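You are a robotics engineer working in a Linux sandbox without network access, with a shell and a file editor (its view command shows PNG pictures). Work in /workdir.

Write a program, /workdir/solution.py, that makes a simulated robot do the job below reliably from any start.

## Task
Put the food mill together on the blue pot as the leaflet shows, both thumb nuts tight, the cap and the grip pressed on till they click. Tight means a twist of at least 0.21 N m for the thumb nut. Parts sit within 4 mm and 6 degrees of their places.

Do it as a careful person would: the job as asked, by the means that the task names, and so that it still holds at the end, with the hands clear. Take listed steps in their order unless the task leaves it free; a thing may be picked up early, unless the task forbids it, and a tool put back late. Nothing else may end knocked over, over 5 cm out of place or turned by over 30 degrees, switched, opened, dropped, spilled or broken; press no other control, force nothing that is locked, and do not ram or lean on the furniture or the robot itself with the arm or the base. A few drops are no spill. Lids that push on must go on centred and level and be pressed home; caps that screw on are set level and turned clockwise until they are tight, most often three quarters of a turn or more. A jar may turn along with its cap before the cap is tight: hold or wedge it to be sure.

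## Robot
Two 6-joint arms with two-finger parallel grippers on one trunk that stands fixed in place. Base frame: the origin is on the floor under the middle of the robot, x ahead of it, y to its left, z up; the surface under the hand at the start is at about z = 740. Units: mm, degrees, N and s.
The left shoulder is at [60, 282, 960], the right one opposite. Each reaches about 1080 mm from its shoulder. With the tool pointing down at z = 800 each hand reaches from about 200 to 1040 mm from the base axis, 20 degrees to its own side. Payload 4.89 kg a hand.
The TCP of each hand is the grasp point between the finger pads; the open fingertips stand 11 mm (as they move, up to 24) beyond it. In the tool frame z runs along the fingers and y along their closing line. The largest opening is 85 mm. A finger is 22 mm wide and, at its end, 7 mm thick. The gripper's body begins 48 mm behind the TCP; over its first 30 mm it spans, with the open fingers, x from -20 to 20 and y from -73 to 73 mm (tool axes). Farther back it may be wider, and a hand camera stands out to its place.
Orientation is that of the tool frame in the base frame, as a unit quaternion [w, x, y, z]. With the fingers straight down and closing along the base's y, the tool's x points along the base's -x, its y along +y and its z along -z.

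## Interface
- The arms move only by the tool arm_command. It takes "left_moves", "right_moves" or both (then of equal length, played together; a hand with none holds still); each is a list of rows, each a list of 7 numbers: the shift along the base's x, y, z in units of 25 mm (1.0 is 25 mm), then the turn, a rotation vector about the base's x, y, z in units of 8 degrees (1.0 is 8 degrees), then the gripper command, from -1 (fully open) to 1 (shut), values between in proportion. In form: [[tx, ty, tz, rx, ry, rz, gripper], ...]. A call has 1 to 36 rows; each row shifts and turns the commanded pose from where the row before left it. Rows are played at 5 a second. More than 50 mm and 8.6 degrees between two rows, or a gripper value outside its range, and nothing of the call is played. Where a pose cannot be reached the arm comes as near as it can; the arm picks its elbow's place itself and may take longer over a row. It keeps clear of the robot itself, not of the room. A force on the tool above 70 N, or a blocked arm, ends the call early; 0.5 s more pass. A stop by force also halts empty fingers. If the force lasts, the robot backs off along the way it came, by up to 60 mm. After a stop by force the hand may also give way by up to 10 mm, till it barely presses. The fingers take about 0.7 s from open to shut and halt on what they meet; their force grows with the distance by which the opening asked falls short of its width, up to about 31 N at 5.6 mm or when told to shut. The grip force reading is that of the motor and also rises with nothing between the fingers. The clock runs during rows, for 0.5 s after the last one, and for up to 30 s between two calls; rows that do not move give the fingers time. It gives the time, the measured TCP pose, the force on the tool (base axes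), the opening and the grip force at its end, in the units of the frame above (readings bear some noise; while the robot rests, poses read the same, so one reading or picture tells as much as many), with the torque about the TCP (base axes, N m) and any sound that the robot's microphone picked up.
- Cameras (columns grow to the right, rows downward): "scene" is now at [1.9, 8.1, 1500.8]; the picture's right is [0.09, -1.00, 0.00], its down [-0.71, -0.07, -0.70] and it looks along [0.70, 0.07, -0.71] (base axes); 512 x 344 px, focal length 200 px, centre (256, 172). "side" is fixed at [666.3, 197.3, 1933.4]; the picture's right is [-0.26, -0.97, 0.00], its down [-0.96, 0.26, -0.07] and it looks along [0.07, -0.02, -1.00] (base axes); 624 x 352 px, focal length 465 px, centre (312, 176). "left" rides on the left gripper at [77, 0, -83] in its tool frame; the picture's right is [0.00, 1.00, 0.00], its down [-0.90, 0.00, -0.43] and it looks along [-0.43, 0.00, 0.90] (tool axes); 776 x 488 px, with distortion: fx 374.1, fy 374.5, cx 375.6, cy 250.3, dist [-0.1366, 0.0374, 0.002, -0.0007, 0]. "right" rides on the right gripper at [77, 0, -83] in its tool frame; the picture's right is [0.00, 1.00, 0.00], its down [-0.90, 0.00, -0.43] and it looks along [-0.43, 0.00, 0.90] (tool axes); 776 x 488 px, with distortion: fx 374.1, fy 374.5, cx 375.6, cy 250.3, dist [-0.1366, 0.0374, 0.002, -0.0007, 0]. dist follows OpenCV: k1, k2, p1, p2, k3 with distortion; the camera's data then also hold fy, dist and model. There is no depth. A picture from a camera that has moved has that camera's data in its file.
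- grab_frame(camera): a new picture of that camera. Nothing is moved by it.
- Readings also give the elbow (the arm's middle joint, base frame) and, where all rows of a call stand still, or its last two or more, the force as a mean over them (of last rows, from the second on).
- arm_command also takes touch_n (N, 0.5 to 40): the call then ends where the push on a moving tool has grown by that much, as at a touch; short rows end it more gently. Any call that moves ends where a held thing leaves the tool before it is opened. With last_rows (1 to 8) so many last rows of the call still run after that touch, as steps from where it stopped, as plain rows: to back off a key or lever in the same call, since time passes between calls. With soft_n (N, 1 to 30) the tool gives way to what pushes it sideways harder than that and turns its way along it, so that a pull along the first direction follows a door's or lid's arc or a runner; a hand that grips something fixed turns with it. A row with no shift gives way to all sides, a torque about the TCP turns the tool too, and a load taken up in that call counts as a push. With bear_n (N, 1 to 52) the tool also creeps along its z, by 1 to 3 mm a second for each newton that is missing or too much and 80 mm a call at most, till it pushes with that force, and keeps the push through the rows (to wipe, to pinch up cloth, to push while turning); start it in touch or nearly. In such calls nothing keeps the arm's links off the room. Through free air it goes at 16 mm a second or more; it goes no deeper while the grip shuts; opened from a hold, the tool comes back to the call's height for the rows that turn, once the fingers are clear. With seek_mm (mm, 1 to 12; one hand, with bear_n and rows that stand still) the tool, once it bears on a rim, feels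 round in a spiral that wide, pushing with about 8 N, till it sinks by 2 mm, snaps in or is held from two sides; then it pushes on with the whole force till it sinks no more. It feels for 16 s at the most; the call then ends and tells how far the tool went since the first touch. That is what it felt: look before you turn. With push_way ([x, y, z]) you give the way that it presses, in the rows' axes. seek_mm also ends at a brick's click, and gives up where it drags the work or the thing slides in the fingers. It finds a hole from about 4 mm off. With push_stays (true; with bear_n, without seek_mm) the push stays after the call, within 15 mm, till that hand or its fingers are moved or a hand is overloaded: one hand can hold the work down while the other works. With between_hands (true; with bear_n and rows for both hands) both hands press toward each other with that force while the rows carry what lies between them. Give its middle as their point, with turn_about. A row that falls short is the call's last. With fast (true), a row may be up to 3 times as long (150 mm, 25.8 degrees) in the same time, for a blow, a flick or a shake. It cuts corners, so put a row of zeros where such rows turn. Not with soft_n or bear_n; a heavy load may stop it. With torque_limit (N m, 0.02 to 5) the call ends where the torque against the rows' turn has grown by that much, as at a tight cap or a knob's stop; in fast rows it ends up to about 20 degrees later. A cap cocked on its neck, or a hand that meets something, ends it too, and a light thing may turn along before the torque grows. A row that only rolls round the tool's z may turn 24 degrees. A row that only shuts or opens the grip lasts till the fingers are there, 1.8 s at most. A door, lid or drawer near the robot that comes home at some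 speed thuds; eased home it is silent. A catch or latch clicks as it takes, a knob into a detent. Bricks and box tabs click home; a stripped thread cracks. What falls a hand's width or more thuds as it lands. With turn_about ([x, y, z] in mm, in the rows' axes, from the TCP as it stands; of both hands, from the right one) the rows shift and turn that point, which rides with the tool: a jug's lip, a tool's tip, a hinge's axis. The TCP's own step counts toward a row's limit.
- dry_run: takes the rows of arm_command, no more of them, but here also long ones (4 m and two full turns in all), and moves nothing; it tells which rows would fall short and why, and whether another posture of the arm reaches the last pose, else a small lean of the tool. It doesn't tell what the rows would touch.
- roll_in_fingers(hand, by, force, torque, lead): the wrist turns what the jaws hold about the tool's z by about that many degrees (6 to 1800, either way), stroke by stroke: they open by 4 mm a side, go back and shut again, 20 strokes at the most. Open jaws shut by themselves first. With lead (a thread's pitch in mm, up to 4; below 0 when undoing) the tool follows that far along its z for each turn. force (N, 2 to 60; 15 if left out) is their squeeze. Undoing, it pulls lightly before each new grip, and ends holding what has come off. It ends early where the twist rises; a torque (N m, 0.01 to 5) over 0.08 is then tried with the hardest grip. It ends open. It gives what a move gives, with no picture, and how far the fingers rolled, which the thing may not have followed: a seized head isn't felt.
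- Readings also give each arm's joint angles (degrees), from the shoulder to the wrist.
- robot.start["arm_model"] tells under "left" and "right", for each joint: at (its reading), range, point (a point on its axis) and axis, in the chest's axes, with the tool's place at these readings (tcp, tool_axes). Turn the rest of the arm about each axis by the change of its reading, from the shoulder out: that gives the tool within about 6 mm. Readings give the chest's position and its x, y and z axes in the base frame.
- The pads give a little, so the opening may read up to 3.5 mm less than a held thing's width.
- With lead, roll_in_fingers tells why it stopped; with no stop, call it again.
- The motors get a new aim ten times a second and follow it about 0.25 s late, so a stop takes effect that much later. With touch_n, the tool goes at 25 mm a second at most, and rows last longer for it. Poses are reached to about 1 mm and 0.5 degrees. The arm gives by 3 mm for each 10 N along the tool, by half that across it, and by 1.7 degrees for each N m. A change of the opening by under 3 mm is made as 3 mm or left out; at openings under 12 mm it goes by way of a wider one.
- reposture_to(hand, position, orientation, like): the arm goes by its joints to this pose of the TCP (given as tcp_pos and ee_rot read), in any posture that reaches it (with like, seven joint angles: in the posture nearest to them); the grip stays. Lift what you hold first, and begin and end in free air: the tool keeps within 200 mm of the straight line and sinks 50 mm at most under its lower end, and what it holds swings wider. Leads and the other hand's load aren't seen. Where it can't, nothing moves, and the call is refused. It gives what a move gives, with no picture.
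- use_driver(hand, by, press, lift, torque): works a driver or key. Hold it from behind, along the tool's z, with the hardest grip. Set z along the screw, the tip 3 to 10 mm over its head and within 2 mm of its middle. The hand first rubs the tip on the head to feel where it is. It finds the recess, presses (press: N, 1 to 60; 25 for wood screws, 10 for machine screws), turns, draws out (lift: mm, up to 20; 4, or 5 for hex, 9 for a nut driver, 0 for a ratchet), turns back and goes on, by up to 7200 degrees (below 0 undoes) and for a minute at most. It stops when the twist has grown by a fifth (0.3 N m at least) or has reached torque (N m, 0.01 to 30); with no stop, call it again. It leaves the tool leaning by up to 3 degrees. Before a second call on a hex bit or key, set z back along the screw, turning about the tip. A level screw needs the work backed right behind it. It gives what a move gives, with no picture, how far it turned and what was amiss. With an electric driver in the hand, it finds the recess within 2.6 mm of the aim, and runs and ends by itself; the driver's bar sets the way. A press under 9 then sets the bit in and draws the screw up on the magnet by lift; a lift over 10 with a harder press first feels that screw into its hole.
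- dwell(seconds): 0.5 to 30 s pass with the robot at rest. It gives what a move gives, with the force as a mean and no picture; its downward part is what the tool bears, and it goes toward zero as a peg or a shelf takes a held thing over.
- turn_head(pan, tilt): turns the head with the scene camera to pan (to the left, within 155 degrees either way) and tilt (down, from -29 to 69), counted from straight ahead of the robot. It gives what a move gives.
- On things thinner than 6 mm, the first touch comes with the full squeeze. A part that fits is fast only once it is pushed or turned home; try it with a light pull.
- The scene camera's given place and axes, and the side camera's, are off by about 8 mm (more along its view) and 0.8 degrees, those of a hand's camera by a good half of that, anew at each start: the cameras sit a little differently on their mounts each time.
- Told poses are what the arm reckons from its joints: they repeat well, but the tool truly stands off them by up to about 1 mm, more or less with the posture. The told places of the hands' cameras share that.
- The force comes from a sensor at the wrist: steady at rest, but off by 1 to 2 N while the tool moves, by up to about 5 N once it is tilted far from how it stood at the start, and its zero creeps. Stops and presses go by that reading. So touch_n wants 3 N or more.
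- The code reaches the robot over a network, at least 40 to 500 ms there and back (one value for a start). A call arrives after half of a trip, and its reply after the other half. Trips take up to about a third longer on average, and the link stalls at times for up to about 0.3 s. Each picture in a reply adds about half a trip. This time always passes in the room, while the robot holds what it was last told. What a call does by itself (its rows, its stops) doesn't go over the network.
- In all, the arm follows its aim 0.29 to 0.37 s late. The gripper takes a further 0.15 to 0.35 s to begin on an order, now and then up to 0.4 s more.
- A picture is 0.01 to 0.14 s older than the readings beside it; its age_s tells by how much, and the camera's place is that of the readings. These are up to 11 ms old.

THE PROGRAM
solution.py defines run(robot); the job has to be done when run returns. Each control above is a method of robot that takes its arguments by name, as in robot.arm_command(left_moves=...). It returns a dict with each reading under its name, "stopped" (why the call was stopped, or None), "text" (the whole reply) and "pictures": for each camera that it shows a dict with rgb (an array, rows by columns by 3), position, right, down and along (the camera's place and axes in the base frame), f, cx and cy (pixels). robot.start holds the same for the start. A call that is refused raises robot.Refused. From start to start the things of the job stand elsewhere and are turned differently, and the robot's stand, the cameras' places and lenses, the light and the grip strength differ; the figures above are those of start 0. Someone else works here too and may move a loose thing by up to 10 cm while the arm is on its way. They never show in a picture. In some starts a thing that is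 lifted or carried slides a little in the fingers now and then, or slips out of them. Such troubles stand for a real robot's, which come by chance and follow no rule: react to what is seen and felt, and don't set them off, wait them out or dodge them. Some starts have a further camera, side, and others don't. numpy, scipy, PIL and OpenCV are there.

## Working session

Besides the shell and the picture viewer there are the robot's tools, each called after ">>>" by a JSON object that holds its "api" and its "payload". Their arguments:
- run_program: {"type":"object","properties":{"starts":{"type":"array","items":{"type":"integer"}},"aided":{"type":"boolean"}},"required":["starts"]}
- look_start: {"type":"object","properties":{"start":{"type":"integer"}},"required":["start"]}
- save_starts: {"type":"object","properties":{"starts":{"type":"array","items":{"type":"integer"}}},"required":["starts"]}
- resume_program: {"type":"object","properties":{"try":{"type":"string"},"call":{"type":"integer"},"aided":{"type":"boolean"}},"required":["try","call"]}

Start 0 reads:
time_s: 0.0
left_tcp_pos: [533.4, 285.7, 1095.6]
left_ee_rot: [0.0, 0.0, 1.0, 0.0]
left_wrist_force: [0.0, 0.0, 0.0]
left_wrist_torque: [0.0, 0.0, 0.0]
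left_width: 85.2
left_grasp_force: 0.2
left_joint angles: [0.0, -2.1, 0.0, 99.1, 96.9, 90.0, 0.0]
left_elbow: [44.0, 413.0, 1385.3]
right_tcp_pos: [579.3, -189.3, 1089.1]
right_ee_rot: [0.0, 0.0, 1.0, 0.0]
right_wrist_force: [0.0, 0.0, 0.0]
right_wrist_torque: [0.0, 0.0, 0.0]
right_width: 85.2
right_grasp_force: 0.1
right_joint angles: [10.3, 8.6, 0.0, 88.6, 97.1, 90.0, 10.3]
right_elbow: [120.9, -402.0, 1379.9]
chest position: [-0.0, -0.2, 960.0]
chest axes: [[1.0, 0.0, 0.0], [0.0, 1.0, 0.0], [0.0, 0.0, 1.0]]
head pan, tilt: [5.3, 45.5]
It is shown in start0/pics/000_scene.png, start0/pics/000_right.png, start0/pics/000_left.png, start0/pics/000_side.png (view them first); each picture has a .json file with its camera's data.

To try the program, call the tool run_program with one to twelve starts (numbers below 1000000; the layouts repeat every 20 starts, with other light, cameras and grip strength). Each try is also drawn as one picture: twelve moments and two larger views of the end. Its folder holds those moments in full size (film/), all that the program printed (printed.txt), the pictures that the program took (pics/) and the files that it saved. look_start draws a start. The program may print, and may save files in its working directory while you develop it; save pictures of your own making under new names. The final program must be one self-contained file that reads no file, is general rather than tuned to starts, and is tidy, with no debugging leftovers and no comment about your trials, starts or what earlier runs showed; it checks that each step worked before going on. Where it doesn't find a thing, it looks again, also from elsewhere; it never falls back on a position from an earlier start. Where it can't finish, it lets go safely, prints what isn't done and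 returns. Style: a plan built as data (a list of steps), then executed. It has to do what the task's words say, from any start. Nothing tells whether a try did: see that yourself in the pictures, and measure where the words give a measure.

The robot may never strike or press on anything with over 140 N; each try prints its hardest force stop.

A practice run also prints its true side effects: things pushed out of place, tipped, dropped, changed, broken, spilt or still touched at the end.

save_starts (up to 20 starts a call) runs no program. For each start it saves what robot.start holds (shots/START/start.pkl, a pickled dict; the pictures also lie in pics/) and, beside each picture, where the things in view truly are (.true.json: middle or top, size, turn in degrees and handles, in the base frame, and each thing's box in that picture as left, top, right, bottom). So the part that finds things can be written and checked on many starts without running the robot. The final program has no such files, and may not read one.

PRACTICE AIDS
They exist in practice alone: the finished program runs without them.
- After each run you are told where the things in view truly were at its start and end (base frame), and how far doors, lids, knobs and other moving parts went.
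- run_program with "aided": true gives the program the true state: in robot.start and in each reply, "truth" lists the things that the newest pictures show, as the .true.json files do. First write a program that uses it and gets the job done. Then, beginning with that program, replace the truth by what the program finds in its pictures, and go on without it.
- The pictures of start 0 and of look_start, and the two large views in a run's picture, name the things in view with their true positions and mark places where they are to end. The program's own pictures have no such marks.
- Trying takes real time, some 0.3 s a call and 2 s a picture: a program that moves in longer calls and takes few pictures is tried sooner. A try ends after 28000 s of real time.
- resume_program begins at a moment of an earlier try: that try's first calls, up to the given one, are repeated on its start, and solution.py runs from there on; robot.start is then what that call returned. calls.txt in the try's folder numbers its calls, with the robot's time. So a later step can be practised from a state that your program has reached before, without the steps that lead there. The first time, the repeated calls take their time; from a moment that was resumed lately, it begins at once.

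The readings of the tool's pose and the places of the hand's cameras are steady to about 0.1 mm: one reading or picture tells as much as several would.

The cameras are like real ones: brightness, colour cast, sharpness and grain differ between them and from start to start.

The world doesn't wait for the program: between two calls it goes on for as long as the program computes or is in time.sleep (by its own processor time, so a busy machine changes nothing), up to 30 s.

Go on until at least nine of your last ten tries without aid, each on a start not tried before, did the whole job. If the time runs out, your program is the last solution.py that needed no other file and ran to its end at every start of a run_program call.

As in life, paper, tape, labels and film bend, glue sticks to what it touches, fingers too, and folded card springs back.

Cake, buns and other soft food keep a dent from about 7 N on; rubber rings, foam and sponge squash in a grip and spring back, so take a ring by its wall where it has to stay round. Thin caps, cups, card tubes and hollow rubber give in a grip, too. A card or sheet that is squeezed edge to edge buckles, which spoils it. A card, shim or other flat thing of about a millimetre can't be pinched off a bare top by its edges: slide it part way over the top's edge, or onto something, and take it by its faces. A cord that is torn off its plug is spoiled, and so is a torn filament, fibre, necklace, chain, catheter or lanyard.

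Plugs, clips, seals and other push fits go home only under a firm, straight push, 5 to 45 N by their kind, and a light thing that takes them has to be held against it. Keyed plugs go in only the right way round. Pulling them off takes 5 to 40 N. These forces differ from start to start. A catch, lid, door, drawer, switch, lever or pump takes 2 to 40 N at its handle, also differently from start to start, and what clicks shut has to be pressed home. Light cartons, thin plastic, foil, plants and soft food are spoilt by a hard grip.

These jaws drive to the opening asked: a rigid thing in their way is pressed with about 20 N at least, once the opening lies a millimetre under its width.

```bash
cd /workdir; ls -laR . | head -50; cat start0/pics/*.json; nproc; free -g; python3 -c "import cv2, scipy, numpy; print(cv2.__version__, scipy.__version__, numpy.__version__)"
```

```text
.:
total 16
drwxr-xr-x  4 agent agent 4096 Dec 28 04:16 .
drwxr-xr-x 22 root  root  4096 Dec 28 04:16 ..
drwxr-xr-x  2 agent agent 4096 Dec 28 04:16 pics
drwxr-xr-x  3 agent agent 4096 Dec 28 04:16 start0

./pics:
total 8
drwxr-xr-x 2 agent agent 4096 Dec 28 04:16 .
drwxr-xr-x 4 agent agent 4096 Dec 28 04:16 ..

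./start0:
total 12
drwxr-xr-x 3 agent agent 4096 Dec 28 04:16 .
drwxr-xr-x 4 agent agent 4096 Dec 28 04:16 ..
drwxr-xr-x 2 agent agent 4096 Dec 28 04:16 pics

./start0/pics:
total 1660
drwxr-xr-x 2 agent agent   4096 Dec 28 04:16 .
drwxr-xr-x 3 agent agent   4096 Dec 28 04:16 ..
-rw-r--r-- 1 agent agent    271 Jan  1  1970 000_left.json
-rw-r--r-- 1 agent agent 539108 Jan  1  1970 000_left.png
-rw-r--r-- 1 agent agent    271 Jan  1  1970 000_right.json
-rw-r--r-- 1 agent agent 489870 Jan  1  1970 000_right.png
-rw-r--r-- 1 agent agent    191 Jan  1  1970 000_scene.json
-rw-r--r-- 1 agent agent 290904 Jan  1  1970 000_scene.png
-rw-r--r-- 1 agent agent    196 Jan  1  1970 000_side.json
-rw-r--r-- 1 agent agent 348030 Jan  1  1970 000_side.png
{"position": [456.0, 286.3, 1179.0], "right": [0.0014, 1.0, 0.0012], "down": [0.9019, -0.0018, 0.4319], "along": [0.4319, 0.0005, -0.9019], "f": 374.1, "cx": 375.6, "cy": 250.3, "fy": 374.5, "dist": [-0.1366, 0.0374, 0.002, -0.0007, 0], "model": "radial", "age_s": 0.035}{"position": [501.7, -189.7, 1173.1], "right": [0.0012, 1.0, 0.001], "down": [0.9023, -0.0015, 0.4311], "along": [0.4311, 0.0004, -0.9023], "f": 374.1, "cx": 375.6, "cy": 250.3, "fy": 374.5, "dist": [-0.1366, 0.0374, 0.002, -0.0007, 0], "model": "radial", "age_s": 0.029}{"position": [1.9, 8.1, 1500.8], "right": [0.0927, -0.9957, 0.0], "down": [-0.7104, -0.0662, -0.7007], "along": [0.6977, 0.065, -0.7134], "f": 199.9, "cx": 256.0, "cy": 172.0, "age_s": 0.019}{"position": [666.3, 197.3, 1933.4], "right": [-0.2616, -0.9652, 0.0], "down": [-0.9628, 0.261, -0.0702], "along": [0.0678, -0.0184, -0.9975], "f": 464.8, "cx": 312.0, "cy": 176.0, "age_s": 0.111}2
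               total        used        free      shared  buff/cache   available
Mem:               3           0           3           0           0           3
Swap:              0           0           0
4.12.0 1.16.1 2.3.5
```

View /workdir/start0/pics/000_scene.png

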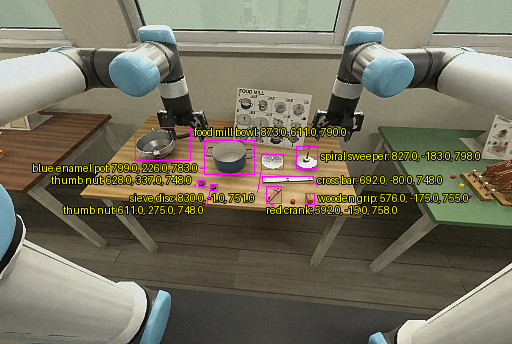

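View /workdir/start0/pics/000_right.png

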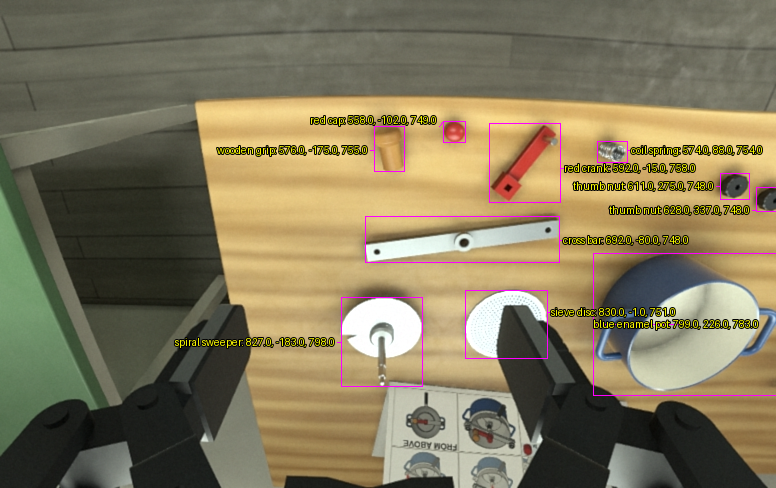

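View /workdir/start0/pics/000_left.png

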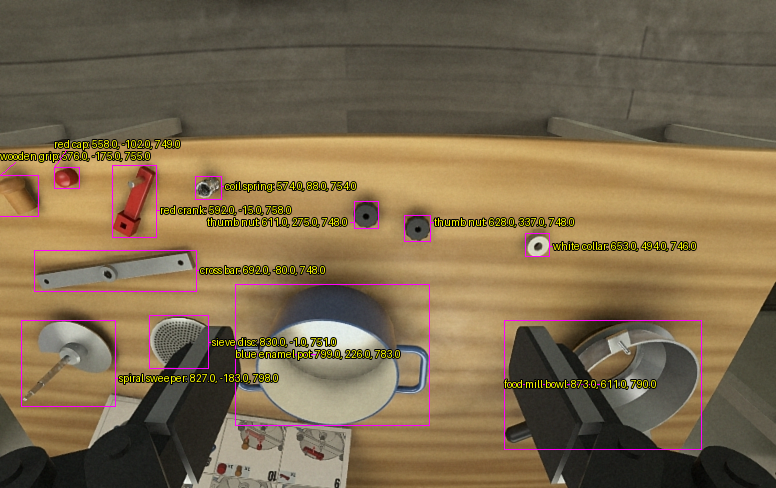

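View /workdir/start0/pics/000_side.png

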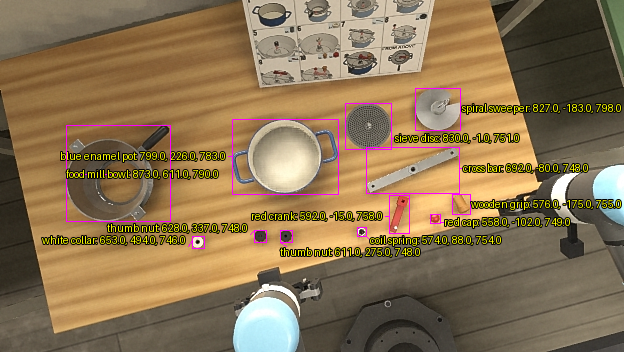

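>>> {"api": "save_starts", "payload": {"starts": [0,1,2,3,4,5,6,7,8,9,10,11,12,13,14,15,16,17,18,19]}}

```text
shots/0: start.pkl, pics/000_scene.true.json, pics/000_right.true.json, pics/000_left.true.json, pics/000_side.true.json
shots/1: start.pkl, pics/000_scene.true.json, pics/000_right.true.json, pics/000_left.true.json, pics/000_side.true.json
shots/2: start.pkl, pics/000_scene.true.json, pics/000_right.true.json, pics/000_left.true.json, pics/000_side.true.json
shots/3: start.pkl, pics/000_scene.true.json, pics/000_right.true.json, pics/000_left.true.json, pics/000_side.true.json
shots/4: start.pkl, pics/000_scene.true.json, pics/000_right.true.json, pics/000_left.true.json, pics/000_side.true.json
shots/5: start.pkl, pics/000_scene.true.json, pics/000_right.true.json, pics/000_left.true.json, pics/000_side.true.json
shots/6: start.pkl, pics/000_scene.true.json, pics/000_right.true.json, pics/000_left.true.json, pics/000_side.true.json
shots/7: start.pkl, pics/000_scene.true.json, pics/000_right.true.json, pics/000_left.true.json, pics/000_side.true.json
shots/8: start.pkl, pics/000_scene.true.json, pics/000_right.true.json, pics/000_left.true.json, pics/000_side.true.json
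shots/9: start.pkl, pics/000_scene.true.json, pics/000_right.true.json, pics/000_left.true.json, pics/000_side.true.json
shots/10: start.pkl, pics/000_scene.true.json, pics/000_right.true.json, pics/000_left.true.json, pics/000_side.true.json
shots/11: start.pkl, pics/000_scene.true.json, pics/000_right.true.json, pics/000_left.true.json, pics/000_side.true.json
shots/12: start.pkl, pics/000_scene.true.json, pics/000_right.true.json, pics/000_left.true.json, pics/000_side.true.json
shots/13: start.pkl, pics/000_scene.true.json, pics/000_right.true.json, pics/000_left.true.json, pics/000_side.true.json
shots/14: start.pkl, pics/000_scene.true.json, pics/000_right.true.json, pics/000_left.true.json, pics/000_side.true.json
shots/15: start.pkl, pics/000_scene.true.json, pics/000_right.true.json, pics/000_left.true.json, pics/000_side.true.json
shots/16: start.pkl, pics/000_scene.true.json, pics/000_right.true.json, pics/000_left.true.json, pics/000_side.true.json
shots/17: start.pkl, pics/000_scene.true.json, pics/000_right.true.json, pics/000_left.true.json, pics/000_side.true.json
shots/18: start.pkl, pics/000_scene.true.json, pics/000_right.true.json, pics/000_left.true.json, pics/000_side.true.json
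shots/19: start.pkl, pics/000_scene.true.json, pics/000_right.true.json, pics/000_left.true.json, pics/000_side.true.json
```

```bash
cd /workdir; ls shots/0 shots/0/pics; cat shots/0/pics/000_scene.true.json; echo; cat shots/0/pics/000_left.true.json; python3 -c "
import pickle
d=pickle.load(open('shots/0/start.pkl','rb'))
for k,v in d.items():
    if k=='pictures':
        for c,p in v.items(): print(c,{a:(b if a!='rgb' else b.shape) for a,b in p.items()})
    else: print(k,repr(v))
"
```

```text
shots/0:
pics
start.pkl

shots/0/pics:
000_left.json
000_left.png
000_left.true.json
000_right.json
000_right.png
000_right.true.json
000_scene.json
000_scene.png
000_scene.true.json
000_side.json
000_side.png
000_side.true.json
{"time_s": 0.0, "things": [{"name": "blue enamel pot", "centre": [799.0, 226.0, 783.0], "size": [260.0, 180.0, 85.0], "yaw": -90.0, "tilt": 0, "foot_top_z": [740.0, 825.0], "handles": [[799.0, 104.0, 813.0], [800.0, 348.0, 813.0]], "box": [204, 140, 254, 174]}, {"name": "food mill bowl", "centre": [873.0, 611.0, 790.0], "size": [246.0, 289.0, 101.0], "yaw": 29.0, "tilt": 0, "foot_top_z": [740.0, 841.0], "box": [135, 127, 190, 160]}, {"name": "sieve disc", "centre": [830.0, -1.0, 751.0], "size": [120.0, 120.0, 23.0], "yaw": -82.0, "tilt": 0, "foot_top_z": [740.0, 763.0], "box": [261, 154, 283, 169]}, {"name": "spiral sweeper", "centre": [827.0, -183.0, 798.0], "size": [112.0, 112.0, 117.0], "yaw": -63.0, "tilt": 0, "foot_top_z": [740.0, 857.0], "box": [296, 146, 317, 168]}, {"name": "coil spring", "centre": [574.0, 88.0, 754.0], "size": [20.0, 20.0, 28.0], "yaw": 18.0, "tilt": 0, "foot_top_z": [740.0, 768.0]}, {"name": "white collar", "centre": [653.0, 494.0, 746.0], "size": [28.0, 28.0, 11.0], "yaw": -92.0, "tilt": 0, "foot_top_z": [740.0, 751.0]}, {"name":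 "cross bar", "centre": [692.0, -80.0, 748.0], "size": [248.0, 24.0, 16.0], "yaw": -82.0, "tilt": 0, "foot_top_z": [740.0, 756.0], "box": [262, 176, 313, 183]}, {"name": "red crank", "centre": [592.0, -15.0, 758.0], "size": [94.0, 24.0, 36.0], "yaw": 146.0, "tilt": 0, "foot_top_z": [740.0, 776.0], "box": [266, 186, 281, 203]}, {"name": "thumb nut", "centre": [611.0, 275.0, 748.0], "size": [30.0, 30.0, 17.0], "yaw": 115.0, "tilt": 0, "foot_top_z": [740.0, 757.0], "box": [210, 184, 217, 190]}, {"name": "thumb nut", "centre": [628.0, 337.0, 748.0], "size": [30.0, 30.0, 17.0], "yaw": -24.0, "tilt": 0, "foot_top_z": [740.0, 757.0], "box": [198, 180, 205, 186]}, {"name": "wooden grip", "centre": [576.0, -175.0, 755.0], "size": [32.0, 32.0, 46.0], "yaw": 13.0, "tilt": 83, "foot_top_z": [736.0, 773.0], "box": [305, 193, 314, 204]}, {"name": "red cap", "centre": [558.0, -102.0, 749.0], "size": [22.0, 22.0, 19.0], "yaw": -36.0, "tilt": 0, "foot_top_z": [740.0, 759.0]}]}
{"time_s": 0.0, "things": [{"name": "blue enamel pot", "centre": [799.0, 226.0, 783.0], "size": [260.0, 180.0, 85.0], "yaw": -90.0, "tilt": 0, "foot_top_z": [740.0, 825.0], "handles": [[799.0, 104.0, 813.0], [800.0, 348.0, 813.0]], "box": [235, 284, 429, 425]}, {"name": "food mill bowl", "centre": [873.0, 611.0, 790.0], "size": [246.0, 289.0, 101.0], "yaw": 29.0, "tilt": 0, "foot_top_z": [740.0, 841.0], "box": [504, 320, 701, 449]}, {"name": "sieve disc", "centre": [830.0, -1.0, 751.0], "size": [120.0, 120.0, 23.0], "yaw": -82.0, "tilt": 0, "foot_top_z": [740.0, 763.0], "box": [149, 315, 208, 368]}, {"name": "spiral sweeper", "centre": [827.0, -183.0, 798.0], "size": [112.0, 112.0, 117.0], "yaw": -63.0, "tilt": 0, "foot_top_z": [740.0, 857.0], "box": [21, 320, 115, 406]}, {"name": "coil spring", "centre": [574.0, 88.0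, 754.0], "size": [20.0, 20.0, 28.0], "yaw": 18.0, "tilt": 0, "foot_top_z": [740.0, 768.0], "box": [195, 176, 221, 199]}, {"name": "white collar", "centre": [653.0, 494.0, 746.0], "size": [28.0, 28.0, 11.0], "yaw": -92.0, "tilt": 0, "foot_top_z": [740.0, 751.0], "box": [525, 233, 549, 256]}, {"name": "cross bar", "centre": [692.0, -80.0, 748.0], "size": [248.0, 24.0, 16.0], "yaw": -82.0, "tilt": 0, "foot_top_z": [740.0, 756.0], "box": [34, 250, 196, 291]}, {"name": "red crank", "centre": [592.0, -15.0, 758.0], "size": [94.0, 24.0, 36.0], "yaw": 146.0, "tilt": 0, "foot_top_z": [740.0, 776.0], "box": [112, 165, 156, 237]}, {"name": "thumb nut", "centre": [611.0, 275.0, 748.0], "size": [30.0, 30.0, 17.0], "yaw": 115.0, "tilt": 0, "foot_top_z": [740.0, 757.0], "box": [354, 201, 378, 228]}, {"name": "thumb nut", "centre": [628.0, 337.0, 748.0], "size": [30.0, 30.0, 17.0], "yaw": -24.0, "tilt": 0, "foot_top_z": [740.0, 757.0], "box": [404, 215, 430, 241]}, {"name": "wooden grip", "centre": [576.0, -175.0, 755.0], "size": [32.0, 32.0, 46.0], "yaw": 13.0, "tilt": 83, "foot_top_z": [736.0, 773.0], "box": [-7, 175, 38, 216]}, {"name": "red cap", "centre": [558.0, -102.0, 749.0], "size": [22.0, 22.0, 19.0], "yaw": -36.0, "tilt": 0, "foot_top_z": [740.0, 759.0], "box": [54, 167, 79, 188]}]}stopped None
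text 'time_s: 0.0\nleft_tcp_pos: [533.4, 285.7, 1095.6]\nleft_ee_rot: [0.0, 0.0, 1.0, 0.0]\nleft_wrist_force: [0.0, 0.0, 0.0]\nleft_wrist_torque: [0.0, 0.0, 0.0]\nleft_width: 85.2\nleft_grasp_force: 0.2\nleft_joint angles: [0.0, -2.1, 0.0, 99.1, 96.9, 90.0, 0.0]\nleft_elbow: [44.0, 413.0, 1385.3]\nright_tcp_pos: [579.3, -189.3, 1089.1]\nright_ee_rot: [0.0, 0.0, 1.0, 0.0]\nright_wrist_force: [0.0, 0.0, 0.0]\nright_wrist_torque: [0.0, 0.0, 0.0]\nright_width: 85.2\nright_grasp_force: 0.1\nright_joint angles: [10.3, 8.6, 0.0, 88.6, 97.1, 90.0, 10.3]\nright_elbow: [120.9, -402.0, 1379.9]\nchest position: [-0.0, -0.2, 960.0]\nchest axes: [[1.0, 0.0, 0.0], [0.0, 1.0, 0.0], [0.0, 0.0, 1.0]]\nhead pan, tilt: [5.3, 45.5]'
time_s 0.0
left_tcp_pos [533.4, 285.7, 1095.6]
left_ee_rot [0.0, 0.0, 1.0, 0.0]
left_wrist_force [0.0, 0.0, 0.0]
left_wrist_torque [0.0, 0.0, 0.0]
left_width 85.2
left_grasp_force 0.2
left_joint angles [0.0, -2.1, 0.0, 99.1, 96.9, 90.0, 0.0]
left_elbow [44.0, 413.0, 1385.3]
right_tcp_pos [579.3, -189.3, 1089.1]
right_ee_rot [0.0, 0.0, 1.0, 0.0]
right_wrist_force [0.0, 0.0, 0.0]
right_wrist_torque [0.0, 0.0, 0.0]
right_width 85.2
right_grasp_force 0.1
right_joint angles [10.3, 8.6, 0.0, 88.6, 97.1, 90.0, 10.3]
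right_elbow [120.9, -402.0, 1379.9]
chest position [-0.0, -0.2, 960.0]
chest axes [[1.0, 0.0, 0.0], [0.0, 1.0, 0.0], [0.0, 0.0, 1.0]]
head pan, tilt [5.3, 45.5]
scene {'position': array([   1.9,    8.1, 1500.8]), 'right': array([ 0.0927, -0.9957,  0.    ]), 'down': array([-0.7104, -0.0662, -0.7007]), 'along': array([ 0.6977,  0.065 , -0.7134]), 'f': 199.9, 'cx': 256.0, 'cy': 172.0, 'age_s': 0.019, 'rgb': (344, 512, 3)}
right {'position': array([ 501.7, -189.7, 1173.1]), 'right': array([0.0012, 1.    , 0.001 ]), 'down': array([ 0.9023, -0.0015,  0.4311]), 'along': array([ 4.311e-01,  4.000e-04, -9.023e-01]), 'f': 374.1, 'cx': 375.6, 'cy': 250.3, 'fy': 374.5, 'dist': array([-0.1366,  0.0374,  0.002 , -0.0007,  0.    ]), 'model': 'radial', 'age_s': 0.029, 'rgb': (488, 776, 3)}
left {'position': array([ 456. ,  286.3, 1179. ]), 'right': array([0.0014, 1.    , 0.0012]), 'down': array([ 0.9019, -0.0018,  0.4319]), 'along': array([ 4.319e-01,  5.000e-04, -9.019e-01]), 'f': 374.1, 'cx': 375.6, 'cy': 250.3, 'fy': 374.5, 'dist': array([-0.1366,  0.0374,  0.002 , -0.0007,  0.    ]), 'model': 'radial', 'age_s': 0.035, 'rgb': (488, 776, 3)}
side {'position': array([ 666.3,  197.3, 1933.4]), 'right': array([-0.2616, -0.9652,  0.    ]), 'down': array([-0.9628,  0.261 , -0.0702]), 'along': array([ 0.0678, -0.0184, -0.9975]), 'f': 464.8, 'cx': 312.0, 'cy': 176.0, 'age_s': 0.111, 'rgb': (352, 624, 3)}
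arm_model {'left': {'at': [0.02, -2.14, 0.0, 99.06, 96.94, 90.0, 0.0], 'range': [[-170.0, 170.0], [-95.0, 112.0], [0.0, 0.0], [2.0, 164.0], [-66.0, 273.0], [-170.0, 170.0], [-175.0, 175.0]], 'point': [[60.0, 420.0, 0.0], [60.0, 282.0, 0.0], [60.0, 282.0, 0.0], [44.1, 413.0, 424.7], [433.3, 412.9, 377.5], [433.2, 285.9, 377.5], [533.3, 285.8, 277.5]], 'axis': [[0.0, 0.0, -1.0], [0.0003, 1.0, 0.0], [0.0, 0.0, 0.0], [0.0003, 1.0, 0.0], [-0.0003, -1.0, 0.0], [1.0, -0.0003, 0.0003], [-0.0003, 0.0001, 1.0]], 'slides': [False, False, False, False, False, False, False], 'tcp': [533.3, 285.8, 135.4], 'tool_axes': [[-1.0, 0.0003, -0.0003], [0.0003, 1.0, -0.0001], [0.0003, -0.0001, -1.0]]}, 'right': {'at': [10.3, 8.55, 0.0, 88.62, 97.15, 90.01, 10.3], 'range': [[-170.0, 170.0], [-95.0, 112.0], [0.0, 0.0], [2.0, 164.0], [-66.0, 273.0], [-170.0, 170.0], [-175.0, 175.0]], 'point': [[60.0, -420.0, 0.0], [35.3, -284.2, 0.0], [35.3, -284.2, 0.0], [120.9, -401.8, 420.3], [503.6, -332.3, 371.3], [480.9, -207.3, 371.3], [579.2, -189.5, 271.3]], 'axis': [[0.0, 0.0, 1.0], [-0.1788, 0.9839, 0.0], [0.0, 0.0, 0.0], [-0.1788, 0.9839, 0.0], [0.1788, -0.9839, 0.0], [-0.9839, -0.1788, 0.0005], [-0.0005, -0.0002, -1.0]], 'slides': [False, False, False, False, False, False, False], 'tcp': [579.2, -189.5, 129.2], 'tool_axes': [[-1.0, 0.0, 0.0005], [0.0, 1.0, -0.0002], [-0.0005, -0.0002, -1.0]]}}
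```

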